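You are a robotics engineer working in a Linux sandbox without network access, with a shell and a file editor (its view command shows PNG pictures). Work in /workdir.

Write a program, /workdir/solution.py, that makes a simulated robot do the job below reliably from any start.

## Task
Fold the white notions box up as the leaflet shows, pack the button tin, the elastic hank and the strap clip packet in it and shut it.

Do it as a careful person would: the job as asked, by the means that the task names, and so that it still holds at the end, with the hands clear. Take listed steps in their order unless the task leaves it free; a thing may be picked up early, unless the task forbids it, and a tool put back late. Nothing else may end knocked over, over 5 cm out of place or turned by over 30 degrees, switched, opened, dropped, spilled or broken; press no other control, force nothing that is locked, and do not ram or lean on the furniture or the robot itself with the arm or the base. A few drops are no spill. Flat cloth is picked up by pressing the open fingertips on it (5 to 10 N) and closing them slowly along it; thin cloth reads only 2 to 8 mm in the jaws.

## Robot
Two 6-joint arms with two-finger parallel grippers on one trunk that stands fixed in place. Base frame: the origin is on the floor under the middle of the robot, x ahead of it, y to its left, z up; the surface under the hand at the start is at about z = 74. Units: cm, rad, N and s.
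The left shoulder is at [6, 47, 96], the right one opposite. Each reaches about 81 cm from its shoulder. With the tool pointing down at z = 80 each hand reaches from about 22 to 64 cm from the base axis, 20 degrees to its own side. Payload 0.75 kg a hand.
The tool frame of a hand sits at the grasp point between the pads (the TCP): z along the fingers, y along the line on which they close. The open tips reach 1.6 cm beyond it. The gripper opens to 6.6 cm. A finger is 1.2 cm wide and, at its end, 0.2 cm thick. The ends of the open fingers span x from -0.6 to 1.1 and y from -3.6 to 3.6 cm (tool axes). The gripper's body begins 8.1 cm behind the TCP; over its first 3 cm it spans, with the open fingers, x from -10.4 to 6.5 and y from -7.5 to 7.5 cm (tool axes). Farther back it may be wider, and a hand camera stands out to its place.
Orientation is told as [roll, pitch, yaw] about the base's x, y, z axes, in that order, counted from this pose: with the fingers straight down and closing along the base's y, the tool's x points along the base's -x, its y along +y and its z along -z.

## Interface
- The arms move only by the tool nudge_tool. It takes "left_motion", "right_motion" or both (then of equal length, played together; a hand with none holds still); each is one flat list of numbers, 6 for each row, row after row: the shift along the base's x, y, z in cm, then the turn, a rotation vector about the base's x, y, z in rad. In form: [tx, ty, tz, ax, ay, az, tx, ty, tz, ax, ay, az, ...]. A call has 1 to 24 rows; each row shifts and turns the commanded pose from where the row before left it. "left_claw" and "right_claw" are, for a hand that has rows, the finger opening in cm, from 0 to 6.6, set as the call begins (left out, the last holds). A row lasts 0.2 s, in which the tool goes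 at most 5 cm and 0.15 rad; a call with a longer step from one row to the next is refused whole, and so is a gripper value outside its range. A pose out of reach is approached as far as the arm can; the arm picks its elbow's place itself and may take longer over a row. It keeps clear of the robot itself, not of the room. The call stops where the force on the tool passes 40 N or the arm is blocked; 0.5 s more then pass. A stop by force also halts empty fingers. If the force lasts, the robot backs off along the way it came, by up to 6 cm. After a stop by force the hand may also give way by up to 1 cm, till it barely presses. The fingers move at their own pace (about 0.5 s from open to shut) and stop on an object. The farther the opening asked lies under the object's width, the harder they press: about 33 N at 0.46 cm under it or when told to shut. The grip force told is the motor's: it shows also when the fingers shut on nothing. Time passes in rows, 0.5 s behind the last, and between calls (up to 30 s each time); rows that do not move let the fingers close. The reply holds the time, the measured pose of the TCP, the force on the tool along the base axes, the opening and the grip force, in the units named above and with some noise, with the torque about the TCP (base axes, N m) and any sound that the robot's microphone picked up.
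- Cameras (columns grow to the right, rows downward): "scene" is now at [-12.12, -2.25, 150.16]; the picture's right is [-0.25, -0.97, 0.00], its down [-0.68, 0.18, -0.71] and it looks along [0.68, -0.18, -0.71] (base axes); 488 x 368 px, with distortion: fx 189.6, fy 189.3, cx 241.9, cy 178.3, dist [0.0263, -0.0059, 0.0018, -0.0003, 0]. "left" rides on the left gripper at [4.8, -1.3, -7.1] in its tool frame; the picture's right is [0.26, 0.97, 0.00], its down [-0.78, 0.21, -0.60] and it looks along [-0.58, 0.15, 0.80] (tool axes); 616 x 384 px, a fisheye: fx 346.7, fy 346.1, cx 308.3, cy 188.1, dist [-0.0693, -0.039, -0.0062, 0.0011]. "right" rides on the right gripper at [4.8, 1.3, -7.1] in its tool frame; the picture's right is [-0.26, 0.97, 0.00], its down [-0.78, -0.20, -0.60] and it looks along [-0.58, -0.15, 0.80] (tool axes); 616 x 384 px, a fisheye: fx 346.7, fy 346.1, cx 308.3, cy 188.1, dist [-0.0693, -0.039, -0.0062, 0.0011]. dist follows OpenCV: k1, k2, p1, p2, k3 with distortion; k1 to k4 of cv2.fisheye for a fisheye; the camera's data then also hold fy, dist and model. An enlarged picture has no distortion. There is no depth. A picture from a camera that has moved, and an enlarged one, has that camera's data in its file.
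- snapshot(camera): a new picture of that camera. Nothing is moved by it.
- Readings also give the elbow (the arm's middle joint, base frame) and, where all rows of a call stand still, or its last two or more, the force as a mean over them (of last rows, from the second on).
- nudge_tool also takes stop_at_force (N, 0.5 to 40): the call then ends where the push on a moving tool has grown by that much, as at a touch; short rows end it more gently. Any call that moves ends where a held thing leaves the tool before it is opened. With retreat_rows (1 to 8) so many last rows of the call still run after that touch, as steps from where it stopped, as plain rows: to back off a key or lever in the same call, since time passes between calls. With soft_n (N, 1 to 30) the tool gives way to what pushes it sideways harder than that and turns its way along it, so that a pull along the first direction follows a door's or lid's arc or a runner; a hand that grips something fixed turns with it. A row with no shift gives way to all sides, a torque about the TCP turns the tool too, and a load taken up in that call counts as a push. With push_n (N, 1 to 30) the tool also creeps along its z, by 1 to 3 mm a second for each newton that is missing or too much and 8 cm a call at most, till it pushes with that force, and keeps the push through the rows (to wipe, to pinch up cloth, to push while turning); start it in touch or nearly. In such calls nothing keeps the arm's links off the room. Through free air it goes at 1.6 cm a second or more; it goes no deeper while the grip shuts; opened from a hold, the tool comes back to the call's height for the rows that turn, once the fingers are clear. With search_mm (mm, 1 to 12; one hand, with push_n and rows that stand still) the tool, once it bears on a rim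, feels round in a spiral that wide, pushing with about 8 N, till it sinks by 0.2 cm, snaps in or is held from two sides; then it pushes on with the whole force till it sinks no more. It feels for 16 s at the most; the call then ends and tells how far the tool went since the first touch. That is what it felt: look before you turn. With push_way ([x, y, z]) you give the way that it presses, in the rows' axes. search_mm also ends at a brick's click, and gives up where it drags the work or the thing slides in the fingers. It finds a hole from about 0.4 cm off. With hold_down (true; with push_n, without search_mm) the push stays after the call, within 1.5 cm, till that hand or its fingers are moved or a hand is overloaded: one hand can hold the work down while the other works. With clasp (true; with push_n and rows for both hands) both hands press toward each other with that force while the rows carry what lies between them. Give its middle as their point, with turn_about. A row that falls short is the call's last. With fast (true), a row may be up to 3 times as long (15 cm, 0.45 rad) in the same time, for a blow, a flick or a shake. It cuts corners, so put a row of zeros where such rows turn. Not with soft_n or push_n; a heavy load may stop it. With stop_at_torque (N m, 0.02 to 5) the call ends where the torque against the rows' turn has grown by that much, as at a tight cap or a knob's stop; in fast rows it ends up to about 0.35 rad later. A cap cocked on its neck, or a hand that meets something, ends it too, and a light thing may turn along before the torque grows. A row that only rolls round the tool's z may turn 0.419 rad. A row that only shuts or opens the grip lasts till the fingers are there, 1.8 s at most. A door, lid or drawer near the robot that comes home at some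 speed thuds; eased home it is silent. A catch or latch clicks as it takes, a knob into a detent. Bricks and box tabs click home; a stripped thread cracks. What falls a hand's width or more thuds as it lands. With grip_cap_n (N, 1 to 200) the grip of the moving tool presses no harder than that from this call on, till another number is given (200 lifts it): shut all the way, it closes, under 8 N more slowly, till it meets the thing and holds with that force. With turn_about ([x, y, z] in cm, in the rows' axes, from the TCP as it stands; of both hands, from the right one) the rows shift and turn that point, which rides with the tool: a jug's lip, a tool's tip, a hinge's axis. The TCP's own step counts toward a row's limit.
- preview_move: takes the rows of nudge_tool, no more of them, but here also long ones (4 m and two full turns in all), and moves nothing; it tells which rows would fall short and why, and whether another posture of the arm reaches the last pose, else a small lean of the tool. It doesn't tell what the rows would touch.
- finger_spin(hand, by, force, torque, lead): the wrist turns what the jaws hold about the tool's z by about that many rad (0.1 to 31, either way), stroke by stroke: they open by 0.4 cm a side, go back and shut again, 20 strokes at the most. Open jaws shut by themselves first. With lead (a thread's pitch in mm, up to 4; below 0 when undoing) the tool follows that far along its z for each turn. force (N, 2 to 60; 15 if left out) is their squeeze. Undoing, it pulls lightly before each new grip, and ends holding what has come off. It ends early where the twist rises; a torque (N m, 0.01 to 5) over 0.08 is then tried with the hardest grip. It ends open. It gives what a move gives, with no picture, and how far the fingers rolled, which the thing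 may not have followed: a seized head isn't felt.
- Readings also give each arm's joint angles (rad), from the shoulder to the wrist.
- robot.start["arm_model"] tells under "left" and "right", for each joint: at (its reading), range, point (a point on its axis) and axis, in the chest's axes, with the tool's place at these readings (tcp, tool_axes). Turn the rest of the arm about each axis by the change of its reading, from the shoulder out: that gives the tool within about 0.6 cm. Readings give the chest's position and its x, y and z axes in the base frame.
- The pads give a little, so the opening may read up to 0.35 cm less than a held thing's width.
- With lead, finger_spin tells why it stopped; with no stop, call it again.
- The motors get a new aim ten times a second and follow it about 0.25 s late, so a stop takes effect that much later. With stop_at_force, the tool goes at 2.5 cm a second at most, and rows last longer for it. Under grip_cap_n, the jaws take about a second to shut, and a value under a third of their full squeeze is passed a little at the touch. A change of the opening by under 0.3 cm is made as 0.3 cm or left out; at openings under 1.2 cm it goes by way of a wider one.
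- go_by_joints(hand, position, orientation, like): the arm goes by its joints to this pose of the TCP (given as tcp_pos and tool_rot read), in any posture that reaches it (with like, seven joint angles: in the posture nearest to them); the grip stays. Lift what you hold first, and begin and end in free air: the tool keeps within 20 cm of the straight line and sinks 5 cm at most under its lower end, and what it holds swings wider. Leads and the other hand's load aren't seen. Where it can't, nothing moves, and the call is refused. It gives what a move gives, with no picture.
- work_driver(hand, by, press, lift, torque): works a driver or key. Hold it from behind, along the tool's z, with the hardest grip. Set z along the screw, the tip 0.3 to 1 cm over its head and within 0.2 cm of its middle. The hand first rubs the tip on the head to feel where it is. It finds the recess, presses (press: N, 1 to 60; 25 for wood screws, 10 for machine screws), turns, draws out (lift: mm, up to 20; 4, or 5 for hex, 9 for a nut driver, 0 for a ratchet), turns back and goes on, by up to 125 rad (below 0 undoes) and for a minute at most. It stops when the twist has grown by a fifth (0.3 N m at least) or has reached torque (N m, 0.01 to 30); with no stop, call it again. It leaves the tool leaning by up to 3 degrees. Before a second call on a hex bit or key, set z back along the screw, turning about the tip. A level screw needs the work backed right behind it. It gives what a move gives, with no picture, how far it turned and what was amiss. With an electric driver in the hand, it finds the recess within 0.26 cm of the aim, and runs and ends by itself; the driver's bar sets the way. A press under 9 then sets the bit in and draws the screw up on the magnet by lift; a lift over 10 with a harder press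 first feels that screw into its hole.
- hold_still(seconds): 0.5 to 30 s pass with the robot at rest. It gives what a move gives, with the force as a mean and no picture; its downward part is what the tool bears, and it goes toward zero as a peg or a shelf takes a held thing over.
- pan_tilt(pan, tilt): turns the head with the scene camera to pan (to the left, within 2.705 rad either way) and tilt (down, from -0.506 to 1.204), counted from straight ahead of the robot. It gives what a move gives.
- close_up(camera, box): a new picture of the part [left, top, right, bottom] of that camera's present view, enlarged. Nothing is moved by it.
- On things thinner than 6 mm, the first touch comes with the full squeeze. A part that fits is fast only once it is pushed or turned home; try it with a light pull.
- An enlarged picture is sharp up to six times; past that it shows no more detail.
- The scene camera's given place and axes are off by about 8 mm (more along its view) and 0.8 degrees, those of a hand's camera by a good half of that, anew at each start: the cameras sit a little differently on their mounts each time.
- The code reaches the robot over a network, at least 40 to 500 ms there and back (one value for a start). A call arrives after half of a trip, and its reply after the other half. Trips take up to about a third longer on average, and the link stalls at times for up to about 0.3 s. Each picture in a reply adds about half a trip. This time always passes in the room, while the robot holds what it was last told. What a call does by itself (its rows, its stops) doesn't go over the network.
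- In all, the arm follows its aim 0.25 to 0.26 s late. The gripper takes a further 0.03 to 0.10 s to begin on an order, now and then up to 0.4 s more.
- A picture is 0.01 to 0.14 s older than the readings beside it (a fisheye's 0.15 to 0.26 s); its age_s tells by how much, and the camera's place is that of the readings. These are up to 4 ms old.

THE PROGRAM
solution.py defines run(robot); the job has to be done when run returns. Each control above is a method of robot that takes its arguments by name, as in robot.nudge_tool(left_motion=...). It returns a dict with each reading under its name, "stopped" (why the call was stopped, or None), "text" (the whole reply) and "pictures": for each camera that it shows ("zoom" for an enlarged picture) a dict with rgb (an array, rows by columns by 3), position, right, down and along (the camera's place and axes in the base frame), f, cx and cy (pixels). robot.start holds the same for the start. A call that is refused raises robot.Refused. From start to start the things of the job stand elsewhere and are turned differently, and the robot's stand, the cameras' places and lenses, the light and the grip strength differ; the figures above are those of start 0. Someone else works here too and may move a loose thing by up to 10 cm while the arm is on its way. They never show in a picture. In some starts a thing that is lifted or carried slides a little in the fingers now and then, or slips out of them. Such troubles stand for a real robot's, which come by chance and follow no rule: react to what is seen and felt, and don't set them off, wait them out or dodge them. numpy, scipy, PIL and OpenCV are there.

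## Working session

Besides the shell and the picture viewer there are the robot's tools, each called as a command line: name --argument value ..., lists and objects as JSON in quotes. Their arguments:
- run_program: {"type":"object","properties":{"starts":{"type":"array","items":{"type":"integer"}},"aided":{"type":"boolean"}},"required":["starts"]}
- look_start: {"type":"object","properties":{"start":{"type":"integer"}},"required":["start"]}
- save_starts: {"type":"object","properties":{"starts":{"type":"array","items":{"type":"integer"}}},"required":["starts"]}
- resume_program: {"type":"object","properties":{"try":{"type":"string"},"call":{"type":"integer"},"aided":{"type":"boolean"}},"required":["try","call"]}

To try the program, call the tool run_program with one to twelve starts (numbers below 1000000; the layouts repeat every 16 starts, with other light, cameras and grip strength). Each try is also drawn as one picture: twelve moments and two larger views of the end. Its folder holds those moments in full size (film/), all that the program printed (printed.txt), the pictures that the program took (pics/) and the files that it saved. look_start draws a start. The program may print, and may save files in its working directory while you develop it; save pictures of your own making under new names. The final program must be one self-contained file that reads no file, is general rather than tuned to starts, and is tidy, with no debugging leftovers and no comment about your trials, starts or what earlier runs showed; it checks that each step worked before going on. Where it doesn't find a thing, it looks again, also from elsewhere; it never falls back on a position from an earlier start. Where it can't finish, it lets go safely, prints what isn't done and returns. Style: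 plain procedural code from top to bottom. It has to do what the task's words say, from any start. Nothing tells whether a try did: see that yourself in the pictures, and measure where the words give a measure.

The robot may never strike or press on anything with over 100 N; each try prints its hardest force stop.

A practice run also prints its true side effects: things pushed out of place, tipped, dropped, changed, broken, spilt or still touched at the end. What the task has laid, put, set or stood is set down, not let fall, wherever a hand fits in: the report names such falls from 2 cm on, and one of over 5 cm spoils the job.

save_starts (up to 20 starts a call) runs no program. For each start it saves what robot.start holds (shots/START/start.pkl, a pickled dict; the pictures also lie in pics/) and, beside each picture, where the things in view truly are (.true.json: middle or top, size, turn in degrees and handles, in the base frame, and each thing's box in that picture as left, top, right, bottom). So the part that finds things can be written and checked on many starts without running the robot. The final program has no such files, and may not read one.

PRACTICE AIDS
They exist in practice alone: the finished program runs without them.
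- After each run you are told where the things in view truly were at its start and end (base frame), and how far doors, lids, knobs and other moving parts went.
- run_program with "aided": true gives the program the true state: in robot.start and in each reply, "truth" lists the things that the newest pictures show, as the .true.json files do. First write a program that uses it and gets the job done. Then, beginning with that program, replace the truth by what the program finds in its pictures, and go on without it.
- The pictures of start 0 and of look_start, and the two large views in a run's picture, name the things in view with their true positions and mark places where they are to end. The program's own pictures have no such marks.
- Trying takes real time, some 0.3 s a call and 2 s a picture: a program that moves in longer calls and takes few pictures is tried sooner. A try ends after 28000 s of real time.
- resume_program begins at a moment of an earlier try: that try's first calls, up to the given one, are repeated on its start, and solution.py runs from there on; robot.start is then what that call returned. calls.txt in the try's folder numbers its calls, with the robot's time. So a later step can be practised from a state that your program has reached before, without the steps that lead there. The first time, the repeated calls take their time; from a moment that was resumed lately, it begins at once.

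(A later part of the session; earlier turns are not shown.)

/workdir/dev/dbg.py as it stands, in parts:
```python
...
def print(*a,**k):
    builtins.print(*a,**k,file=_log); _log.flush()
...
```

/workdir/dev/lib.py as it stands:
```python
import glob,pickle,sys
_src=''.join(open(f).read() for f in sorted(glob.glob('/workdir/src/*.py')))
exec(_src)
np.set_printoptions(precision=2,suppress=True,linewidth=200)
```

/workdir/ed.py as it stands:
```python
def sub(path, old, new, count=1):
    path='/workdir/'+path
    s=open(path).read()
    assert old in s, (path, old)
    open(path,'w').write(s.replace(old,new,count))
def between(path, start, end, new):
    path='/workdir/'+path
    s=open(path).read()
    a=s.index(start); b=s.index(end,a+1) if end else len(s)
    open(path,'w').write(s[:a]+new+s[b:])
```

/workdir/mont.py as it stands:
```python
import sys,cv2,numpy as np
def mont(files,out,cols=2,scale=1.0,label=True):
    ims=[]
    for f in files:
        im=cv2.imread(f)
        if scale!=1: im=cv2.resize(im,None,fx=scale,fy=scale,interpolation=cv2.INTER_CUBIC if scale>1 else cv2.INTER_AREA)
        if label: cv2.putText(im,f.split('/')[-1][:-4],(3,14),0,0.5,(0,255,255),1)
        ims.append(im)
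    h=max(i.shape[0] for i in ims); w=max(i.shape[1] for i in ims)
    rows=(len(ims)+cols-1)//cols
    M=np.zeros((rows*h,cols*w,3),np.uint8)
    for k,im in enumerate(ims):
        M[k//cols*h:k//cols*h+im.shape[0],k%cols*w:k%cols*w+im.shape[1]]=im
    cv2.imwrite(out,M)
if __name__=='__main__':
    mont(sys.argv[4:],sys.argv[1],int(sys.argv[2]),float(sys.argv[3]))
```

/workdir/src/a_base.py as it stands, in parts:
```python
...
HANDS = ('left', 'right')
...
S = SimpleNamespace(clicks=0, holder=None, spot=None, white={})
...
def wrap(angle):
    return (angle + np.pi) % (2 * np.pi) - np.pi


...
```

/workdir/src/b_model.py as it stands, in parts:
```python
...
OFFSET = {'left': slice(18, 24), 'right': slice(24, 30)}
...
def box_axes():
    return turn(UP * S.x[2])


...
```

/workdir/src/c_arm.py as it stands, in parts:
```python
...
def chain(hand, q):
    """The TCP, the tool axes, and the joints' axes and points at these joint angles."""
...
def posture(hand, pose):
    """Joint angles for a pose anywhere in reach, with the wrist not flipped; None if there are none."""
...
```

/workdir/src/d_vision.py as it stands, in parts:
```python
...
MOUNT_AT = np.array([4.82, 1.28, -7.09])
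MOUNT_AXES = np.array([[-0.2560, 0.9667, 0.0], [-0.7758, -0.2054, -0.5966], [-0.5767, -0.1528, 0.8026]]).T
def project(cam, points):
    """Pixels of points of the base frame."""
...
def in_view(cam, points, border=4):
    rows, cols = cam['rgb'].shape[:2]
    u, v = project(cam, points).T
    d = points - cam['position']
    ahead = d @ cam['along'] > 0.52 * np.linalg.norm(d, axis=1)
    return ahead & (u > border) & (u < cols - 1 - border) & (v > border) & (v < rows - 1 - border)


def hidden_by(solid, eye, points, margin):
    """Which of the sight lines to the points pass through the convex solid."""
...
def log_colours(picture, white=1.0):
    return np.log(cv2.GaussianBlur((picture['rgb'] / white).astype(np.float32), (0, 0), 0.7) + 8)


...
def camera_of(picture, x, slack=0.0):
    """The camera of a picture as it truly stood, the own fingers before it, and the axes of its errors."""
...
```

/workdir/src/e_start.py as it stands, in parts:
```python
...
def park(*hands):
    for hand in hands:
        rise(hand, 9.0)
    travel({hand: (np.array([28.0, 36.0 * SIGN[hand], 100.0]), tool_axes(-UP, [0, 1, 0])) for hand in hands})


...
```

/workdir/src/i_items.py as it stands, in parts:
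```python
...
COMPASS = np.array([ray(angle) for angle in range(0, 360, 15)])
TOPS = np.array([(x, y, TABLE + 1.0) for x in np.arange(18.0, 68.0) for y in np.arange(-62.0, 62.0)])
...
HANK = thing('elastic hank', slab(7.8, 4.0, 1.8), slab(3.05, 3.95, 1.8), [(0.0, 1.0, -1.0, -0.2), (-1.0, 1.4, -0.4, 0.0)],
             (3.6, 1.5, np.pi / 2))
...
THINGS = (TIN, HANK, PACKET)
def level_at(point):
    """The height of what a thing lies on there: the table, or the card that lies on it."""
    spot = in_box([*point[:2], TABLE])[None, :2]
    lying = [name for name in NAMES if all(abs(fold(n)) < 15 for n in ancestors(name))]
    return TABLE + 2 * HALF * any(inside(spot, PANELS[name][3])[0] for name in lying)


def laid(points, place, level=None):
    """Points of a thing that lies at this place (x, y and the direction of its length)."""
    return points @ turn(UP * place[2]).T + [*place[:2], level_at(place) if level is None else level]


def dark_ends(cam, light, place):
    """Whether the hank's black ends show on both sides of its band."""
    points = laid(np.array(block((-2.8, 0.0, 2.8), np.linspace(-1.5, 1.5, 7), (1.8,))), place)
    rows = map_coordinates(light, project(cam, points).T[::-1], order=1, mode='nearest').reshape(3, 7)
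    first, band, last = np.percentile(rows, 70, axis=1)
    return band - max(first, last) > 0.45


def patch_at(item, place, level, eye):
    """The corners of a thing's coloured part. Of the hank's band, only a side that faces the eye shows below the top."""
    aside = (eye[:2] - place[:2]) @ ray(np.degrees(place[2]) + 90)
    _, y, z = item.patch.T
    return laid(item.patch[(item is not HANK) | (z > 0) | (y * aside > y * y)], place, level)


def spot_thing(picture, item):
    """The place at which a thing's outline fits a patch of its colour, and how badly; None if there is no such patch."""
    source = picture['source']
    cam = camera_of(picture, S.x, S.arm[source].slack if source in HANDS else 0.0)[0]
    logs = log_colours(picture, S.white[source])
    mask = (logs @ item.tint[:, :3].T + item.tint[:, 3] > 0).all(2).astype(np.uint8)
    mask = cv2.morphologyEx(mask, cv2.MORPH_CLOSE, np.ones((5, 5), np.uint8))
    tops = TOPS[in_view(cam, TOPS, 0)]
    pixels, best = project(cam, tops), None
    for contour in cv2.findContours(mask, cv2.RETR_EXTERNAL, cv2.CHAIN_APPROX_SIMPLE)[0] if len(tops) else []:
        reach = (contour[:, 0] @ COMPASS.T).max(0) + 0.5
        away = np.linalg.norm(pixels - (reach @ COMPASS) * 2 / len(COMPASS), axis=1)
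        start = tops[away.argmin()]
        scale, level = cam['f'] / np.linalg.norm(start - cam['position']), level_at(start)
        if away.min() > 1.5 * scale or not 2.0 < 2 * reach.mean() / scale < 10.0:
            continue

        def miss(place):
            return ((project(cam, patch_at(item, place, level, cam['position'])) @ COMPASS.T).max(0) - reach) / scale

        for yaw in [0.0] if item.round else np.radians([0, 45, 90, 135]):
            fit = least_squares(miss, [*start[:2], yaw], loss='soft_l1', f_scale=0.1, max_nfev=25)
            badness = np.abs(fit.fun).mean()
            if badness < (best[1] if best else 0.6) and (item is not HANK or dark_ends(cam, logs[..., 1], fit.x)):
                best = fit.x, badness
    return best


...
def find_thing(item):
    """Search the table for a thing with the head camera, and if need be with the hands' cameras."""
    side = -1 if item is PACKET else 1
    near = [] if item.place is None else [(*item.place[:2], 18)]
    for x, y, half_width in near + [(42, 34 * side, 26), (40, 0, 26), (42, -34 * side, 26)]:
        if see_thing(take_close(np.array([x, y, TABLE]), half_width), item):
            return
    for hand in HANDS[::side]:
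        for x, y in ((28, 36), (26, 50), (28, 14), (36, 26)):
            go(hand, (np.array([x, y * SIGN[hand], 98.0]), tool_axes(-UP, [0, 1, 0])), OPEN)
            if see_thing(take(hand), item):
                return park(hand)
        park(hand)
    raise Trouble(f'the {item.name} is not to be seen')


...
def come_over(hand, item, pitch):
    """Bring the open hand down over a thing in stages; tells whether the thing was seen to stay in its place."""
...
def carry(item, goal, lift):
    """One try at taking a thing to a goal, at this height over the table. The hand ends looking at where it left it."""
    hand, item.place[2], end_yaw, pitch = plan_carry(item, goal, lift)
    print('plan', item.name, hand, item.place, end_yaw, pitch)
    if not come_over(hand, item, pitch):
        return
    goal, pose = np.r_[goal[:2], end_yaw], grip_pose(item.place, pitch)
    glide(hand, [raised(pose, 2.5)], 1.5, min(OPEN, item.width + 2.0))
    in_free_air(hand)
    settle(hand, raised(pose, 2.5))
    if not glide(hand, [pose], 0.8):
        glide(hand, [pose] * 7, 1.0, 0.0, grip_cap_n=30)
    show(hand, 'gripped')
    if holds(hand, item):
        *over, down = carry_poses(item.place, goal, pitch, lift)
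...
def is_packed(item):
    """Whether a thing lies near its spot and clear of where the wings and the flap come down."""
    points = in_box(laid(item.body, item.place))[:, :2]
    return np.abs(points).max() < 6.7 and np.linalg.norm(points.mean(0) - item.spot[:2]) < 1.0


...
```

```bash
cd /workdir; cp solution.py tmp/sol_094.py; python3 sum.py 12 | cut -c1-330
```

```text
094_start18 t=1025 poor=33 slide_box@27 sides@44 ears@127 !40 set_sides@215 front@258 !stopped_in_row_3_(left {click, click} wings@301 pack@393 cbl cel csr <<Again: the strap clip packet is not to be seen>> slide_box@487 pack@501 <<Again: the strap clip packet is not to be seen>> slide_box@532 pack@533 <<Stopped, as the strap cl
     [563] END FS=89? NS=90? FFE=90 NFE=90 FBE=90? NBE=86 FW=89 WT=80 IW=99 fwing=101 nwing=96 flap=78 | box [38.1, 3.4] 0 
094_start23 t=1027 poor=27 slide_box@27 sides@44 ears@122 set_sides@184 front@225 !stopped_in_row_3_(left !stopped_in_row_2_(left {click, click} wings@306 pack@408 cbl cel csr shut_lid@471 end@535
     [536] END FS=89? NS=89 FFE=90 NFE=90 FBE=89? NBE=89 FW=89 WT=83 IW=96 BW=87 lid=93 fwing=103? nwing=89 flap=87 | box [38.0, 4.1] 0 
094_start27 t=1000 poor=9 slide_box@27 csr sides@54 ears@123 set_sides@185 front@227 !stopped_in_row_3_(left {click, click} wings@270 pack@373 cbl cel csr shut_lid@430 end@492
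     [493] END FS=89? NS=89 FFE=90 NFE=90? FBE=90 NBE=90 FW=89 WT=82 IW=97 BW=90 lid=92 fwing=102? nwing=90 flap=88 | box [38.8, 5.4] -2 
094_start28 t=1243 poor=15 slide_box@27 sides@37 !40 ears@130 !stopped_in_row_24_(lef !40 set_sides@218 front@262 {click, click} wings@305 pack@417 cbl cel csr shut_lid@473 end@536
     [537] END FS=89? NS=90 FFE=90 NFE=90 FBE=90? NBE=89 FW=89 WT=86 IW=93 BW=87 lid=94 fwing=102? nwing=89 flap=86 | box [39.9, 5.1] -5 
094_start33 t=1081 poor=19 slide_box@27 cbl cel sides@81 ears@163 set_sides@227 front@268 !stopped_in_row_3_(left {click, click} wings@312 !40 pack@425 cbl cel csr shut_lid@485 end@547
     [548] END FS=89? NS=90 FFE=90 NFE=90? FBE=90? NBE=89 FW=89 WT=81 IW=98 BW=88 lid=94 fwing=103? nwing=90 flap=86 | box [38.3, 5.3] -3 
094_start35 t=1035 poor=22 slide_box@27 csr sides@63 ears@136 set_sides@208 front@254 {click, click} wings@299 pack@421 cbl cel csr <<Again: the strap clip packet is not to be seen>> slide_box@521 pack@535 csl <<Again: the strap clip packet is not to be seen>> slide_box@580 pack@581 <<Stopped, as the strap clip packet is not to 
     [611] END FS=89? NS=89? FFE=90 NFE=90 FBE=88? NBE=85 FW=89 WT=82 IW=97 fwing=101 nwing=94 flap=82 | box [38.0, 3.2] 1 
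094_start36 t=1010 poor=14 slide_box@27 csr sides@62 ears@134 set_sides@196 front@241 !stopped_in_row_3_(left {click, click} wings@285 pack@384 cbl cel csr shut_lid@444 end@529
     [530] END FS=89? NS=90 FFE=90? NFE=90 FBE=89 NBE=89 FW=89 WT=95 IW=84 BW=87 lid=92 fwing=102? nwing=90 flap=87 | box [39.0, 4.5] -1 
094_start37 t=944 poor=8 slide_box@27 sides@44 ears@113 set_sides@177 front@219 !stopped_in_row_3_(left {click, click} !44 wings@262 pack@368 cbl cel csr cel shut_lid@447 end@509
     [510] END FS=89? NS=90 FFE=90 NFE=90 FBE=90? NBE=89 FW=89 WT=89 IW=90 BW=87 lid=94 fwing=103? nwing=89 flap=86 | box [38.8, 4.2] -4 
094_start40 t=1018 poor=13 slide_box@27 sides@44 ears@111 set_sides@174 front@215 !stopped_in_row_3_(left {click, click} wings@260 pack@358 cbl cel cel csr shut_lid@436 end@497
     [498] END FS=89? NS=89 FFE=90 NFE=90? FBE=89 NBE=89 FW=89 WT=82 IW=97 BW=87 lid=93 fwing=102? nwing=90 flap=86 | box [37.6, 3.8] -2 
094_start41 t=982 poor=28 slide_box@27 cbl cel sides@79 ears@146 set_sides@208 front@249 !stopped_in_row_3_(left {click, click} wings@294 pack@394 cbl cel csr csr shut_lid@466 end@532
     [533] END FS=90? NS=90 FFE=90? NFE=90 FBE=89 NBE=89 FW=89 WT=95 IW=84 BW=87 lid=94 fwing=103? nwing=90 flap=85 | box [37.9, 5.0] -1 
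094_start45 t=1235 poor=32 slide_box@27 cbl cel sides@85 ears@154 !stopped_in_row_24_(lef set_sides@229 front@274 !stopped_in_row_3_(left {click, click} wings@320 pack@437 cbl cel csr shut_lid@505 end@572
     [573] END FS=89? NS=89 FFE=90 NFE=90 FBE=90? NBE=90 FW=89 WT=82 IW=97 BW=90 lid=92 fwing=103? nwing=89 flap=88 | box [39.9, 4.3] -6 
094_start47 t=969 poor=9 slide_box@27 sides@37 ears@106 set_sides@169 front@214 {click, click} wings@257 !40 pack@399 cbl cel csr <<Again: the strap clip packet is not to be seen>> slide_box@497 pack@511 <<Again: the strap clip packet is not to be seen>> slide_box@542 pack@543 <<Stopped, as the strap clip packet is not to be see
     [573] END FS=89? NS=89 FFE=90 NFE=90 FBE=90? NBE=84 FW=89 WT=82 IW=97 fwing=103 nwing=96 flap=80 | box [38.0, 3.8] 0 
```

```bash
cd /workdir; for s in 18 35 47; do echo $s; awk '/plan strap/{f=1} f' runs/094_start$s/log.txt | awk '/pack_things/{n++} {print}' | grep -E 'plan|true (strap)|Again' | tail -9| cut -c1-130; done; ls runs/094_start18/pics | grep -E '(right|left).png' | tail -22 | tr '\n' ' '; ls runs/094_start47/pics | grep -E '(right|left).png' | tail -30 | tr '\n' ' '; ls runs/094_start35/pics | grep -E '(right|left).png' | tail -30 | tr '\n' ' '
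```

```text
18
plan strap clip packet right [ 40.72 -38.04   4.87] 6.3060206008918955 0.2
   true strap clip packet [-2.87 -3.75] 1.0 75.3 0 believed [-2.7 -3.6]
Again: the strap clip packet is not to be seen
   true strap clip packet [-2.8 -3.7] -1.0 75.3 0 believed [-1.37 -3.19]
Again: the strap clip packet is not to be seen
   true strap clip packet [-2.8 -3.7] -1.0 75.3 0 believed [-1.35 -3.2 ]
   true strap clip packet [-2.8 -3.7] -1.0 75.3 0 believed [-1.35 -3.2 ]
35
   true strap clip packet [  3.39 -40.43] -83.0 75.0 0 believed [  3.4  -40.35]
plan strap clip packet right [ 45.77 -36.09   4.84] 6.3525095522883905 0.2
   true strap clip packet [-2.46 -3.64] 5.0 75.3 0 believed [-2.7 -3.6]
Again: the strap clip packet is not to be seen
   true strap clip packet [-2.46 -3.66] 2.0 75.3 0 believed [-0.97 -3.55]
plan strap clip packet left [36.18  0.9   5.1 ] 6.30530251889855 0.2
Again: the strap clip packet is not to be seen
   true strap clip packet [-2.46 -3.66] 2.0 75.3 0 believed [-1.94 -2.7 ]
   true strap clip packet [-2.46 -3.66] 2.0 75.3 0 believed [-1.94 -2.7 ]
47
plan strap clip packet right [ 45.06 -38.09   5.12] 6.287977929071928 0.2
   true strap clip packet [-2.5 -3.7] 0.0 75.3 0 believed [-2.7 -3.6]
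Again: the strap clip packet is not to be seen
   true strap clip packet [-2.5 -3.8] 0.0 75.3 0 believed [-1.12 -3.44]
Again: the strap clip packet is not to be seen
   true strap clip packet [-2.5 -3.8] 0.0 75.3 0 believed [-1.12 -3.43]
   true strap clip packet [-2.5 -3.8] 0.0 75.3 0 believed [-1.12 -3.43]
515_right.png 518_right.png 521_left.png 523_left.png 525_left.png 527_left.png 557_right.png 559_right.png 561_right.png 563_right.png 566_left.png 568_left.png 570_left.png 572_left.png 589_right.png 591_right.png 593_right.png 595_right.png 598_left.png 600_left.png 602_left.png 604_left.png 473_left.png 475_left.png 493_left.png 499_right.png 501_right.png 516_right.png 523_right.png 525_right.png 527_right.png 529_right.png 532_left.png 534_left.png 537_left.png 539_left.png 569_right.png 571_right.png 573_right.png 575_right.png 578_left.png 580_left.png 582_left.png 584_left.png 601_right.png 603_right.png 605_right.png 607_right.png 610_left.png 612_left.png 614_left.png 616_left.png 514_left.png 521_right.png 523_right.png 540_right.png 547_right.png 549_right.png 551_right.png 553_right.png 557_left.png 559_left.png 561_left.png 563_left.png 593_right.png 600_left.png 607_right.png 609_right.png 611_right.png 613_right.png 616_left.png 618_left.png 620_left.png 622_left.png 639_right.png 641_right.png 643_right.png 645_right.png 648_left.png 650_left.png 652_left.png 654_left.png 
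```

```bash
cd /workdir; ls runs/094_start18/pics | awk -F_ '$1>480 && $1<516' | grep png | tr '\n' ' '; python3 mont.py tmp/m.png 2 1.0 runs/094_start18/pics/$(ls runs/094_start18/pics | awk -F_ '$1>470 && $1<512' | grep right.png | tail -1) runs/094_start47/pics/516_right.png runs/094_start35/pics/540_right.png runs/094_start47/pics/$(ls runs/094_start47/pics | awk -F_ '$1>516' | grep zoom.png | head -1)
```

```text
482_zoom.png 483_scene.png 484_zoom.png 487_right.png 489_right.png 504_right.png 506_zoom.png 507_zoom.png 508_zoom.png 509_zoom.png 511_right.png 513_right.png 515_right.png 
```

View /workdir/tmp/m.png

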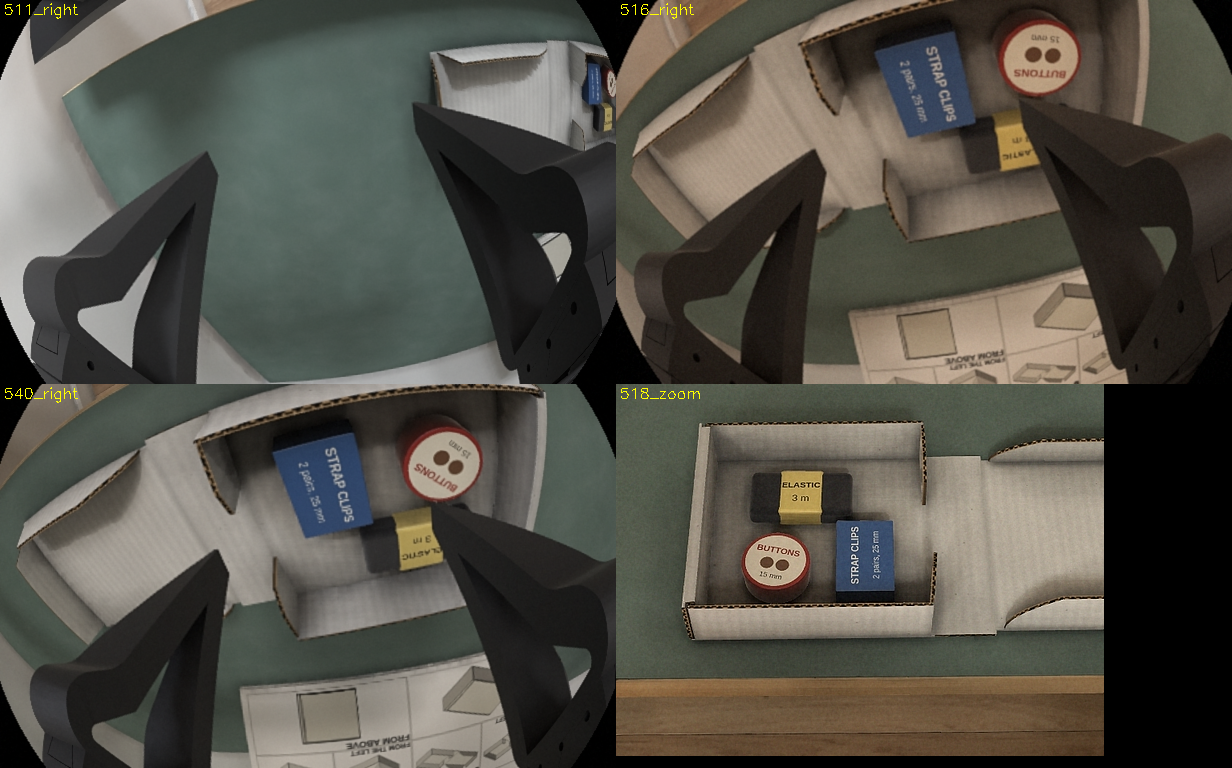

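```bash
cd /workdir; cp src/i_items.py tmp/i_items_094.py; cat > tmp/edit.py <<'E'
from ed import *
between('src/i_items.py','def patch_at','def spot_thing','')
sub('src/i_items.py','''            return ((project(cam, patch_at(item, place, level, cam['position'])) @ COMPASS.T).max(0) - reach) / scale
''','''            corners = project(cam, laid(item.patch, place, level)) @ COMPASS.T
            return (np.clip(reach, corners[item.patch[:, 2] > 0].max(0), corners.max(0)) - reach) / scale
''')
sub('src/i_items.py','''    """The place at which a thing's outline fits a patch of its colour, and how badly; None if there is no such patch."""
''','''    """The place at which a thing's outline fits a patch of its colour, and how badly; None if there is no such patch.

    The patch has to take in the thing's top; its sides may be hidden, or too dark to show their colour.
    """
''')
E
PYTHONPATH=. python3 tmp/edit.py
cat > dev/things.py <<'E'
exec(open('/workdir/dev/lib.py').read())
import json,os
from PIL import Image
new=spot_thing
G=dict(globals()); exec(open('/workdir/tmp/i_items_094.py').read(),G)
def pic(path):
    hand=path.split('_')[-1][:-4]
    j=json.load(open(path[:-3]+'json')); p={k:(np.array(v) if isinstance(v,list) else v) for k,v in j.items()}
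    p['rgb']=np.array(Image.open(path).convert('RGB')); p['source']=hand if hand in HANDS else 'scene'
    if hand in HANDS:
        flip = np.diag([1.0, 1.0 if hand == 'right' else -1.0, 1.0])
        axes = flip @ MOUNT_AXES @ np.diag([flip[1, 1], 1.0, 1.0])
        R=Rotation.from_matrix(np.column_stack([p['right'],p['down'],p['along']])@np.linalg.inv(axes)).as_matrix()
        p['joints']=posture(hand,(p['position']-R@(flip@MOUNT_AT),R)); p['width']=6.6
    return p
rows=[]
for d in sorted(sum((glob.glob(f'/workdir/runs/{a}*') for a in sys.argv[1:]),[])):
    f=sorted(glob.glob(d+'/pack_things_*.pkl'))
    if not f: continue
    S.x,S.cov,S.arm,rest,truth,calls=pickle.load(open(f[0],'rb')); S.__dict__.update(rest)
    e=sorted(glob.glob(d+'/shut_lid_*.pkl')+f[1:2])
    t2=pickle.load(open(e[0],'rb')); end=t2[-1]; t2=t2[-2]
    num=lambda p:int(os.path.basename(p).split('_')[0])
    pics=sorted(glob.glob(d+'/pics/*.png'),key=num)
    cl=open(d+'/calls.txt').read().split('\n')
    nsnap=lambda c:sum(('snapshot' in l or 'close_up' in l) for l in cl[:c+1] if l and l[0].isdigit())
    pics=[p for p in pics if num(p)>0]
    for path in pics[nsnap(calls)-1:nsnap(end)]:
        if 'scene' in path: continue
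        p=pic(path)
        if p['source'] in HANDS and p['joints'] is None: continue
        for k,it in enumerate(THINGS):
            out=[]
            for fn,item in ((G['spot_thing'],G['THINGS'][k]),(new,it)):
                r=fn(p,item)
                if r is None: out.append((9,9,9)); continue
                c=[(np.linalg.norm(r[0][:2]-t[it.name]['centre'][:2]),0 if it.round else abs(np.degrees(wrap(2*(r[0][2]-np.radians(t[it.name]['yaw'])))/2))) for t in (truth,t2) if it.name in t]
                out.append((r[1],*min(c)))
            if min(out[0][0],out[1][0])<9: rows.append((path[14:],it.name,*out[0],*out[1]))
pickle.dump(rows,open('/workdir/tmp/rows.pkl','wb'))
E
time python3 dev/things.py 094 087
cat > dev/things2.py <<'E'
import pickle,numpy as np
rows=pickle.load(open('/workdir/tmp/rows.pkl','rb'))
for name in sorted({r[1] for r in rows}):
  for src in ('zoom','hand'):
    a=np.array([r[2:] for r in rows if r[1]==name and (('zoom' in r[0])==(src=='zoom'))])
    for k,l in ((0,'old'),(3,'new')):
        ok=a[:,k]<=0.25
        print(name[:7],src,l,'n',len(a),'ok',ok.sum(),'bad pct',np.percentile(a[ok,k],[50,90]).round(2),'err',np.percentile(a[ok,k+1],[50,90,98,100]).round(2),'yaw',np.percentile(a[ok,k+2],[50,90,98,100]).round(1))
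for r in rows:
    if r[5]<=0.25 and (r[6]>1.0 or r[7]>10): print(r[0],r[1][:6],np.round(r[2:],2))
E
python3 dev/things2.py | head -70
```

```text
button  zoom old n 158 ok 142 bad pct [0.07 0.14] err [0.5  1.45 1.56 1.6 ] yaw [0. 0. 0. 0.]
button  zoom new n 158 ok 146 bad pct [0.02 0.06] err [0.57 1.39 1.51 1.51] yaw [0. 0. 0. 0.]
button  hand old n 143 ok 138 bad pct [0.09 0.14] err [0.58 1.46 1.64 3.08] yaw [0. 0. 0. 0.]
button  hand new n 143 ok 140 bad pct [0.02 0.08] err [0.61 1.48 1.91 5.16] yaw [0. 0. 0. 0.]
elastic zoom old n 113 ok 113 bad pct [0.07 0.08] err [0.55 1.5  1.68 6.87] yaw [1.9 3.7 4.9 5.4]
elastic zoom new n 113 ok 113 bad pct [0.05 0.07] err [0.57 1.46 1.65 6.87] yaw [1.8 3.7 5.5 5.7]
elastic hand old n 170 ok 151 bad pct [0.06 0.13] err [0.59 1.59 1.96 6.71] yaw [ 1.4  5.  11.2 85.7]
elastic hand new n 170 ok 167 bad pct [0.03 0.07] err [0.66 1.67 2.35 6.73] yaw [ 1.4 10.1 78.2 84.8]
strap c zoom old n 90 ok 24 bad pct [0.11 0.13] err [0.7  1.08 5.35 8.7 ] yaw [0.2 1.2 2.  2. ]
strap c zoom new n 90 ok 78 bad pct [0.08 0.14] err [0.82 1.68 2.17 8.56] yaw [ 0.6  2.5 79.7 80.1]
strap c hand old n 138 ok 85 bad pct [0.14 0.22] err [0.63 1.93 9.07 9.14] yaw [ 0.7  7.1 14.2 16.5]
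strap c hand new n 138 ok 126 bad pct [0.09 0.16] err [0.93 4.87 8.64 9.14] yaw [ 1.  12.9 66.9 80.8]
087_start13/pics/602_left.png elasti [ 0.12  0.88  2.24  0.07  1.1  12.69]
087_start13/pics/604_left.png elasti [0.07 0.91 1.31 0.02 1.1  0.9 ]
087_start15/pics/462_left.png strap  [0.21 1.14 7.34 0.03 3.05 6.68]
087_start16/pics/686_left.png elasti [ 0.29  1.98 88.7   0.2   1.83  1.59]
087_start16/pics/688_left.png elasti [ 0.38  1.21  6.75  0.24  1.89 31.44]
087_start16/pics/720_left.png strap  [0.43 2.17 3.87 0.11 2.73 3.78]
087_start17/pics/647_zoom.png strap  [0.1  1.41 0.88 0.02 1.53 0.86]
087_start17/pics/675_left.png strap  [ 0.54  2.53 10.3   0.21  7.82 10.36]
087_start17/pics/686_left.png strap  [ 0.48  2.26 10.3   0.15  7.51 10.36]
087_start17/pics/697_left.png strap  [ 0.57  2.03 10.43  0.24  8.55 10.56]
087_start17/pics/708_left.png strap  [ 0.53  2.22 10.26  0.21  6.51 10.3 ]
087_start17/pics/719_left.png strap  [ 0.56  1.76 10.38  0.19  7.6  10.44]
087_start17/pics/737_left.png strap  [0.45 2.02 9.65 0.13 4.98 9.55]
087_start19/pics/446_zoom.png strap  [ 0.59  1.62 67.95  0.24  1.86 67.07]
087_start19/pics/465_zoom.png strap  [ 0.6   1.61 67.63  0.24  1.86 67.07]
087_start19/pics/486_left.png strap  [0.35 1.37 0.16 0.07 1.33 0.  ]
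087_start20/pics/473_zoom.png button [0.07 1.22 0.   0.01 1.31 0.  ]
087_start20/pics/473_zoom.png elasti [0.07 1.31 2.56 0.06 1.31 1.69]
087_start20/pics/474_zoom.png strap  [0.12 0.87 0.79 0.02 1.13 0.32]
087_start20/pics/475_zoom.png strap  [ 0.5   1.66 79.22  0.11  2.15 80.13]
087_start20/pics/477_left.png button [0.07 1.3  0.   0.01 1.41 0.  ]
087_start20/pics/477_left.png elasti [0.05 1.6  1.93 0.03 1.66 2.23]
087_start20/pics/479_left.png button [0.1  1.25 0.   0.03 1.41 0.  ]
087_start20/pics/479_left.png elasti [0.06 1.65 1.35 0.02 1.86 1.49]
087_start20/pics/490_left.png button [0.12 1.36 0.   0.01 1.52 0.  ]
087_start20/pics/492_zoom.png strap  [ 0.51  1.65 79.03  0.11  2.17 79.65]
087_start20/pics/496_left.png elasti [0.11 1.38 2.65 0.04 1.3  0.54]
087_start20/pics/496_left.png strap  [ 0.18  3.49 11.28  0.03  1.06  8.73]
087_start20/pics/498_left.png elasti [0.03 1.37 1.44 0.02 1.36 1.07]
087_start20/pics/498_left.png strap  [ 0.18  2.56 13.34  0.06  1.61 37.09]
087_start20/pics/510_left.png button [0.1  1.18 0.   0.01 1.09 0.  ]
087_start20/pics/510_left.png elasti [0.08 1.26 1.24 0.03 1.16 0.49]
087_start20/pics/510_left.png strap  [0.16 1.26 7.87 0.05 2.22 7.4 ]
087_start20/pics/512_zoom.png strap  [ 0.52  1.66 79.07  0.12  2.18 79.78]
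087_start20/pics/514_right.png elasti [9.   9.   9.   0.02 1.18 1.51]
087_start20/pics/529_right.png button [0.18 1.25 0.   0.06 1.51 0.  ]
087_start20/pics/529_right.png elasti [0.16 1.25 6.08 0.06 1.41 7.89]
087_start20/pics/529_right.png strap  [0.23 1.06 0.9  0.15 1.31 0.14]
087_start22/pics/544_left.png elasti [0.05 0.94 1.18 0.03 1.01 0.99]
087_start22/pics/577_left.png strap  [0.27 0.71 3.39 0.05 2.38 3.38]
087_start22/pics/582_right.png button [0.13 1.6  0.   0.04 2.48 0.  ]
087_start22/pics/582_right.png elasti [9.   9.   9.   0.03 1.97 1.58]
087_start22/pics/584_right.png button [0.35 1.56 0.   0.24 3.69 0.  ]
087_start25/pics/469_zoom.png button [0.05 1.12 0.   0.01 1.13 0.  ]
087_start25/pics/469_zoom.png elasti [0.07 1.35 2.92 0.03 1.31 1.01]
087_start25/pics/470_zoom.png strap  [0.22 1.01 1.93 0.11 1.13 0.91]
087_start25/pics/475_left.png button [0.07 1.24 0.   0.01 1.12 0.  ]
087_start25/pics/475_left.png elasti [0.04 1.59 3.36 0.03 1.58 3.43]
087_start25/pics/477_left.png button [0.11 1.23 0.   0.03 1.01 0.  ]
087_start25/pics/477_left.png elasti [0.04 1.44 2.57 0.01 1.39 2.11]
087_start25/pics/495_left.png elasti [0.08 1.6  0.72 0.02 1.76 4.33]
087_start25/pics/495_left.png strap  [ 0.22  3.01 15.4   0.03  0.98 13.68]
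087_start25/pics/497_left.png elasti [0.03 1.53 0.9  0.02 1.57 1.34]
087_start25/pics/511_left.png button [0.07 1.08 0.   0.02 1.01 0.  ]
087_start25/pics/511_left.png strap  [1.600e-01 1.730e+00 1.357e+01 5.000e-02 1.430e+00 5.494e+01]
087_start25/pics/518_right.png strap  [0.11 1.27 0.32 0.03 1.55 0.06]
087_start25/pics/520_right.png strap  [0.11 1.22 0.79 0.06 1.47 0.92]
087_start25/pics/534_right.png elasti [ 0.16  0.46  8.97  0.05  0.25 10.67]
real	1m0.178s
user	0m58.398s
sys	0m1.850s
Traceback (most recent call last):
  File "/workdir/dev/things2.py", line 10, in <module>
    if r[5]<=0.25 and (r[6]>1.0 or r[7]>10): print(r[0],r[1][:6],np.round(r[2:],2))
                                             ~~~~~^^^^^^^^^^^^^^^^^^^^^^^^^^^^^^^^^
BrokenPipeError: [Errno 32] Broken pipe
```

```bash
cd /workdir; cat > tmp/edit.py <<'E'
from ed import *
between('src/i_items.py','def spot_thing','def see_thing','''def spot_thing(picture, item):
    """The place at which a thing's outline fits a patch of its colour, and how badly; None if there is no such patch.

    The patch has to take in the thing's whole top; its sides may be hidden, or too dark to show their colour.
    """
    source = picture['source']
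    cam, fingers, _ = camera_of(picture, S.x, S.arm[source].slack if source in HANDS else 0.0)
    logs = log_colours(picture, S.white[source])
    mask = (logs @ item.tint[:, :3].T + item.tint[:, 3] > 0).all(2).astype(np.uint8)
    mask = cv2.morphologyEx(mask, cv2.MORPH_CLOSE, np.ones((5, 5), np.uint8))
    tops, upper = TOPS[in_view(cam, TOPS, 0)], item.patch[:, 2] > 0
    pixels, best = project(cam, tops), None
    for contour in cv2.findContours(mask, cv2.RETR_EXTERNAL, cv2.CHAIN_APPROX_SIMPLE)[0] if len(tops) else []:
        reach = (contour[:, 0] @ COMPASS.T).max(0) + 0.5
        away = np.linalg.norm(pixels - (reach @ COMPASS) * 2 / len(COMPASS), axis=1)
        start = tops[away.argmin()]
        distance, level = np.linalg.norm(start - cam['position']), level_at(start)
        scale = cam['f'] / distance
        if away.min() > 1.5 * scale or not 2.0 < 2 * reach.mean() / scale < 10.0 or cam['position'][2] - start[2] < 0.55 * distance:
            continue

        def miss(place):
            corners = (project(cam, laid(item.patch, place, level)) @ COMPASS.T - reach) / scale
            top, whole = corners[upper].max(0), corners.max(0)
            return np.where(np.abs(top) < np.abs(whole), top, whole) * np.where(top * whole < 0, LAMBDA, 1.0)

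        for yaw in [0.0] if item.round else np.radians([0, 45, 90, 135]):
            fit = least_squares(miss, [*start[:2], yaw], loss='soft_l1', f_scale=0.1, max_nfev=25)
            badness, top = np.abs(fit.fun).mean(), laid(item.patch[upper], fit.x, level)
            clear = in_view(cam, top, 0).all() and not any(hidden_by(solid, cam['position'], top, 0).any() for solid in fingers)
            if clear and badness < (best[1] if best else 0.6) and (item is not HANK or dark_ends(cam, logs[..., 1], fit.x)):
                best = fit.x, badness
    return best


''')
E
PYTHONPATH=. python3 tmp/edit.py
python3 - <<'E'
s=open('/workdir/dev/things.py').read()
s=s.replace("new=spot_thing\n","new=spot_thing\nimport os\nLAMBDA=float(os.environ.get('L',0.4))\n")
s=s.replace("c=[(np.linalg.norm(r[0][:2]-t[it.name]['centre'][:2]),","c=[(np.linalg.norm(r[0][:2]-t[it.name]['centre'][:2]-off),")
s=s.replace("    num=lambda","    off=S.x[:2]-truth['B']['centre'][:2]+box_axes()[:2,1]*-0.13*0\n    num=lambda")
s=s.replace("'/workdir/tmp/rows.pkl'","f'/workdir/tmp/rows{LAMBDA}.pkl'")
open('/workdir/dev/things.py','w').write(s)
s=open('/workdir/dev/things2.py').read()
s=s.replace("'/workdir/tmp/rows.pkl'","f'/workdir/tmp/rows{sys.argv[1]}.pkl'").replace("import pickle","import sys,pickle").replace("((0,'old'),(3,'new'))","((3,'new'),)").replace("r[6]>1.0","r[6]>1.3")
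open('/workdir/dev/things2.py','w').write(s)
E
(L=0.4 python3 dev/things.py 094 087 & L=0.8 python3 dev/things.py 094 087; wait); python3 dev/things2.py 0.8 | head -6; python3 dev/things2.py 0.4 | head -50
```

```text
button  zoom new n 154 ok 141 bad pct [0.07 0.12] err [0.2  1.14 1.24 1.33] yaw [0. 0. 0. 0.]
button  hand new n 142 ok 90 bad pct [0.06 0.08] err [0.37 0.9  1.24 1.37] yaw [0. 0. 0. 0.]
elastic zoom new n 113 ok 111 bad pct [0.06 0.08] err [0.32 1.18 1.29 7.13] yaw [1.6 3.3 4.9 5.9]
elastic hand new n 164 ok 132 bad pct [0.05 0.08] err [0.43 1.08 3.58 6.98] yaw [ 1.4  3.6 13.3 79.5]
strap c zoom new n 79 ok 72 bad pct [0.1  0.14] err [0.45 1.18 1.27 1.28] yaw [0.5 2.1 2.9 3.3]
strap c hand new n 131 ok 81 bad pct [0.1  0.15] err [0.44 1.49 4.54 8.61] yaw [ 0.6  1.8 81.7 86.3]
button  zoom new n 154 ok 141 bad pct [0.05 0.09] err [0.22 1.12 1.23 1.31] yaw [0. 0. 0. 0.]
button  hand new n 142 ok 92 bad pct [0.04 0.05] err [0.37 0.93 1.22 1.34] yaw [0. 0. 0. 0.]
elastic zoom new n 113 ok 111 bad pct [0.06 0.07] err [0.34 1.15 1.28 7.13] yaw [1.4 3.5 5.  6.1]
elastic hand new n 164 ok 131 bad pct [0.04 0.06] err [0.41 1.07 3.61 6.99] yaw [ 1.1  3.   9.3 47.1]
strap c zoom new n 79 ok 72 bad pct [0.08 0.14] err [0.47 1.21 1.29 1.29] yaw [0.6 2.2 2.7 2.9]
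strap c hand new n 131 ok 82 bad pct [0.09 0.15] err [0.44 1.49 4.42 8.61] yaw [ 0.6  1.9 80.5 81.3]
087_start26/pics/475_right.png strap  [0.09 8.61 0.08 0.06 8.61 0.1 ]
087_start26/pics/477_right.png strap  [0.1  8.53 0.1  0.1  8.54 0.06]
094_start18/pics/518_right.png elasti [ 0.15  1.46  8.56  0.08  1.37 11.23]
094_start18/pics/518_right.png strap  [ 0.31  2.16 74.75  0.19  1.59 80.16]
094_start18/pics/527_left.png strap  [ 0.35  1.83 77.05  0.21  1.53 81.1 ]
094_start35/pics/553_right.png elasti [ 0.13  1.44 11.73  0.07  1.38  9.41]
094_start35/pics/553_right.png strap  [0.31 1.95 1.08 0.09 1.61 2.08]
094_start37/pics/474_right.png elasti [0.05 1.43 0.76 0.03 1.49 0.61]
094_start37/pics/474_right.png strap  [0.19 1.29 1.38 0.11 1.49 0.72]
094_start37/pics/478_left.png elasti [0.05 1.42 4.05 0.03 1.37 5.1 ]
094_start40/pics/441_left.png elasti [ 0.2   6.91  8.27  0.17  6.49 47.12]
094_start40/pics/443_zoom.png elasti [0.09 7.13 1.76 0.09 7.13 1.76]
094_start40/pics/446_left.png elasti [0.06 6.88 1.79 0.04 6.92 2.28]
094_start40/pics/448_left.png elasti [0.03 6.98 1.72 0.03 6.99 1.63]
094_start41/pics/487_right.png strap  [0.19 1.18 1.43 0.12 1.48 0.9 ]
094_start41/pics/489_right.png strap  [0.24 1.16 3.07 0.2  1.45 3.98]
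094_start41/pics/495_right.png strap  [0.13 1.65 1.25 0.08 1.82 1.68]
094_start41/pics/497_right.png strap  [0.22 1.12 0.09 0.17 1.43 0.69]
094_start47/pics/493_left.png button [0.09 1.22 0.   0.04 1.3  0.  ]
094_start47/pics/493_left.png elasti [0.07 1.4  2.67 0.05 1.38 2.3 ]
094_start47/pics/495_zoom.png button [0.05 1.33 0.   0.03 1.31 0.  ]
094_start47/pics/529_right.png elasti [ 0.17  1.78 14.21  0.09  1.7   9.2 ]
094_start47/pics/529_right.png strap  [ 0.34  2.5  76.52  0.2   1.9  81.33]
094_start47/pics/532_left.png button [0.11 1.38 0.   0.09 1.34 0.  ]
094_start47/pics/539_left.png elasti [0.1  1.55 2.19 0.07 1.51 0.44]
094_start47/pics/539_left.png strap  [ 0.36  1.74 71.44  0.23  1.62 71.97]
```

```bash
cd /workdir; python3 - <<'E'
s=open('/workdir/dev/things.py').read()
s=s.replace("            if min(out[0][0],out[1][0])<9:","""            if p['source'] in HANDS:
                P,R=chain(p['source'],p['joints']+S.x[OFFSET[p['source']]])[:2]
                for t in (truth,t2):
                    if it.name in t:
                        v=(np.array(t[it.name]['centre'])+[*off,0]-P)@R
                        if abs(v[1])<2 and -7<v[0]<2 and v[2]<14 and (out[1][0]>0.17) and (t is truth or out[0][0]<9): print(path[14:],it.name[:6],v,np.round(out,2).ravel())
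            if min(out[0][0],out[1][0])<9:""")
open('/workdir/dev/things.py','w').write(s)
E
L=0.4 python3 dev/things.py 094 087
```

```text
087_start26/pics/471_right.png strap  [-5.19 -0.11 10.9 ] [0.23 8.55 0.67 9.   9.   9.  ]
094_start41/pics/489_right.png strap  [-2.82 -0.09  6.21] [0.24 1.16 3.07 0.2  1.45 3.98]
```

```bash
cd /workdir; cat > tmp/edit.py <<'E'
from ed import *
sub('src/i_items.py','LAMBDA','0.4')
sub('src/i_items.py','''    if not come_over(hand, item, pitch):
        return
''','''    if not come_over(hand, item, pitch) or is_packed(item):
        return park(hand)
''')
sub('src/i_items.py','((28, 36), (26, 50), (28, 14), (36, 26))','((28, 36), (26, 50), (28, 14), (28, -4), (36, 26))')
E
PYTHONPATH=. python3 tmp/edit.py; grep -h STOP runs/094_*/log.txt | grep -v roll_over | sed 's/the force on the tool passed its limit at//; s/(the readings are from//' | cut -c1-200; for s in 37 41; do awk '/=== pack_things/,/=== shut_lid/' runs/094_start$s/log.txt | grep -E 'plan|true (strap|elas|butt)' | tail -13 | cut -c1-110; echo; done; awk '/=== shut_lid/,0' runs/094_start36/log.txt | sed 's/FS=.*IW=[0-9?]*//' | cut -c1-150
```

```text
   STOP stopped in row 24 (left hand):  40 N  @ fold_ears:1344 fold_ear:1332 turn_ear:1309
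   STOP stopped in row 2 (left hand): the held thing left the tool; the commanded pose is now the measured o @ fold_front:1441 seat_tabs:1416
   STOP stopped in row 2 (left hand):  40 N   @ fold_sides:1281 crease:1247 pinch_edge_up:1142
   STOP stopped in row 24 (left hand): the held thing left the tool; the commanded pose is now the measured  @ fold_ears:1344 fold_ear:1332 turn_ear:1309
   STOP stopped in row 24 (left hand):  40 N  @ fold_ears:1344 fold_ear:1332 turn_ear:1309
   STOP stopped in row 13 (left hand):  40 N  @ fold_wings_and_flap:1709 crease:1247 pinch_edge_up:1142
   STOP stopped in row 3 (right hand):  44 N  @ fold_front:1441 seat_tabs:1420
   STOP stopped in row 24 (left hand): the held thing left the tool; the commanded pose is now the measured  @ fold_ears:1344 fold_ear:1332 turn_ear:1309
   STOP stopped in row 5 (right hand):  40 N  @ fold_wings_and_flap:1709 crease:1247 pinch_edge_up:1140 push_against_holder:1120
   true elastic hank [3.43 1.14] -94.0 75.2 0 believed [3.48 1.42]
   true strap clip packet [  9.57 -43.64] -66.0 75.0 0 believed [  8.94 -43.75]
plan strap clip packet right [ 44.39 -40.85   5.14] 6.216119610719503 0.0
   true button tin [-2.89  2.6 ] -92.0 75.3 0 believed [-3.72  2.93]
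   true elastic hank [3.43 1.14] -94.0 75.2 0 believed [2.46 1.49]
   true strap clip packet [-2.75 -3.7 ] -3.0 75.3 0 believed [-3.47 -3.41]
plan elastic hank left [40.94  4.52  7.76] 7.787025161790589 -0.2
   true button tin [-2.89  2.6 ] -93.0 75.3 0 believed [-2.68  2.58]
   true elastic hank [3.28 1.83] -96.0 75.2 0 believed [3.51 1.56]
   true strap clip packet [-2.75 -3.7 ] -4.0 75.3 0 believed [-2.75 -3.83]
   true button tin [-2.89  2.6 ] -93.0 75.3 0 believed [-2.68  2.58]
   true elastic hank [3.28 1.83] -96.0 75.2 0 believed [3.51 1.56]
   true strap clip packet [-2.75 -3.7 ] -4.0 75.3 0 believed [-2.75 -3.83]

   true strap clip packet [ 11.82 -47.  ] -127.0 75.0 0 believed [ 11.69 -46.87]
plan elastic hank left [47.08 33.39  4.28] 4.6776432820201785 0.2
   true button tin [-2.95  2.75] -83.0 75.4 0 believed [-2.91  2.79]
   true elastic hank [3.38 1.06] -92.0 75.2 0 believed [3.46 1.43]
   true strap clip packet [ 11.82 -47.  ] -127.0 75.0 0 believed [ 12.05 -47.25]
plan strap clip packet right [ 48.86 -44.59   1.1 ] -0.03453551044563796 0.0
plan strap clip packet right [ 48.11 -44.23   0.87] -0.03456791536831516 0.0
   true button tin [-2.95  2.75] -83.0 75.3 0 believed [-3.49  3.02]
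   true elastic hank [3.38 1.06] -92.0 75.2 0 believed [2.9  1.15]
   true strap clip packet [-2.54 -3.74] -180.0 75.3 0 believed [-2.99 -3.54]
   true button tin [-2.95  2.75] -83.0 75.3 0 believed [-3.49  3.02]
   true elastic hank [3.38 1.06] -92.0 75.2 0 believed [2.9  1.15]
   true strap clip packet [-2.54 -3.74] -180.0 75.3 0 believed [-2.99 -3.54]

=== shut_lid at call 444 t 840
[446] fit  scene share 0.79 n 364 sur 0.3 place [38.54  3.34] -0.5  fwing=104 nwing=96 flap=79
[446]  true  fwing=103 nwing=94 flap=77 | box [39.5, 3.3] -1 
[462] fit  scene share 0.81 n 327 sur 1.8 place [38.4   3.61] -1.0  BW=36 fwing=103 nwing=92 flap=80
[462]  true  BW=35 fwing=103 nwing=90 flap=77? | box [39.3, 3.6] -1 
[481] POOR FIT scene share 0.74 n 149 shows True t 1.4
[483] POOR FIT scene share 0.74 n 149 shows True t 1.3
[483] fit  scene share 0.74 n 149 sur 0.9 place [38.28  3.66] -1.3  BW=93 lid=59 fwing=103 nwing=92 flap=79
[483]  true  BW=91 lid=62 fwing=103 nwing=90 flap=77 | box [39.3, 3.8] -1 
[483] POOR FIT scene share 0.72 n 142 shows True t 1.3
[483] fit  scene share 0.74 n 149 sur 0.8 place [38.28  3.66] -1.1  BW=93 lid=60 fwing=103 nwing=92 flap=79
[483]  true  BW=91 lid=62 fwing=103 nwing=90 flap=77 | box [39.3, 3.8] -1 
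[504] POOR FIT scene share 0.70 n 162 shows False t 1.4
[506] POOR FIT scene share 0.67 n 146 shows False t 1.4
[506] fit  scene share 0.67 n 146 sur 3.4 place [38.02  4.12] -1.3  BW=94 lid=87 fwing=103 nwing=92 flap=79
[506]  true  BW=87 lid=92 fwing=103? nwing=90 flap=87 | box [39.1, 4.3] -1 
[506] POOR FIT scene share 0.73 n 155 shows False t 1.4
[506] fit  scene share 0.70 n 162 sur 2.8 place [38.01  3.62] -1.0  BW=101 lid=9 fwing=103 nwing=92 flap=79
[506]  true  BW=87 lid=92 fwing=103? nwing=90 flap=87 | box [39.1, 4.3] -1 
[521] POOR FIT scene share 0.64 n 125 shows False t 1.3
[523] POOR FIT scene share 0.66 n 124 shows False t 1.4
[523] fit  scene share 0.66 n 124 sur 0.8 place [37.94  4.28] -1.2  BW=94 lid=86 fwing=103 nwing=92 flap=79
[523]  true  BW=87 lid=92 fwing=102 nwing=90 flap=87 | box [39.0, 4.5] -1 
[523] POOR FIT scene share 0.70 n 135 shows False t 1.3
[523] fit  scene share 0.70 n 135 sur 0.8 place [37.95  4.25] -1.2  BW=94 lid=86 fwing=103 nwing=92 flap=79
[523]  true  BW=87 lid=92 fwing=102 nwing=90 flap=87 | box [39.0, 4.5] -1 
[527] POOR FIT scene share 0.74 n 169 shows False t 1.5
[529] POOR FIT scene share 0.66 n 141 shows False t 1.5
[529] fit  scene share 0.66 n 141 sur 3.2 place [37.95  4.28] -1.3  BW=94 lid=86 fwing=103 nwing=92 flap=79
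[529]  true  BW=87 lid=92 fwing=102? nwing=90 flap=87 | box [39.0, 4.5] -1 
[529] POOR FIT scene share 0.74 n 162 shows False t 1.4
[529] fit  scene share 0.74 n 169 sur 3.7 place [37.9   4.09] -1.4  BW=96 lid=83 fwing=103 nwing=92 flap=79
[529]  true  BW=87 lid=92 fwing=102? nwing=90 flap=87 | box [39.0, 4.5] -1 
=== end at call 529 t 1010
[530] END  BW=87 lid=92 fwing=102? nwing=90 flap=87 | box [39.0, 4.5] -1 
   true button tin [-2.95  3.05] -63.0 75.4 0 believed [-2.24  2.26]
   true elastic hank [3.48 1.46] -92.0 75.2 0 believed [4.06 0.66]
   true strap clip packet [-2.94 -3.65] 178.0 75.3 0 believed [-1.72 -4.42]
```

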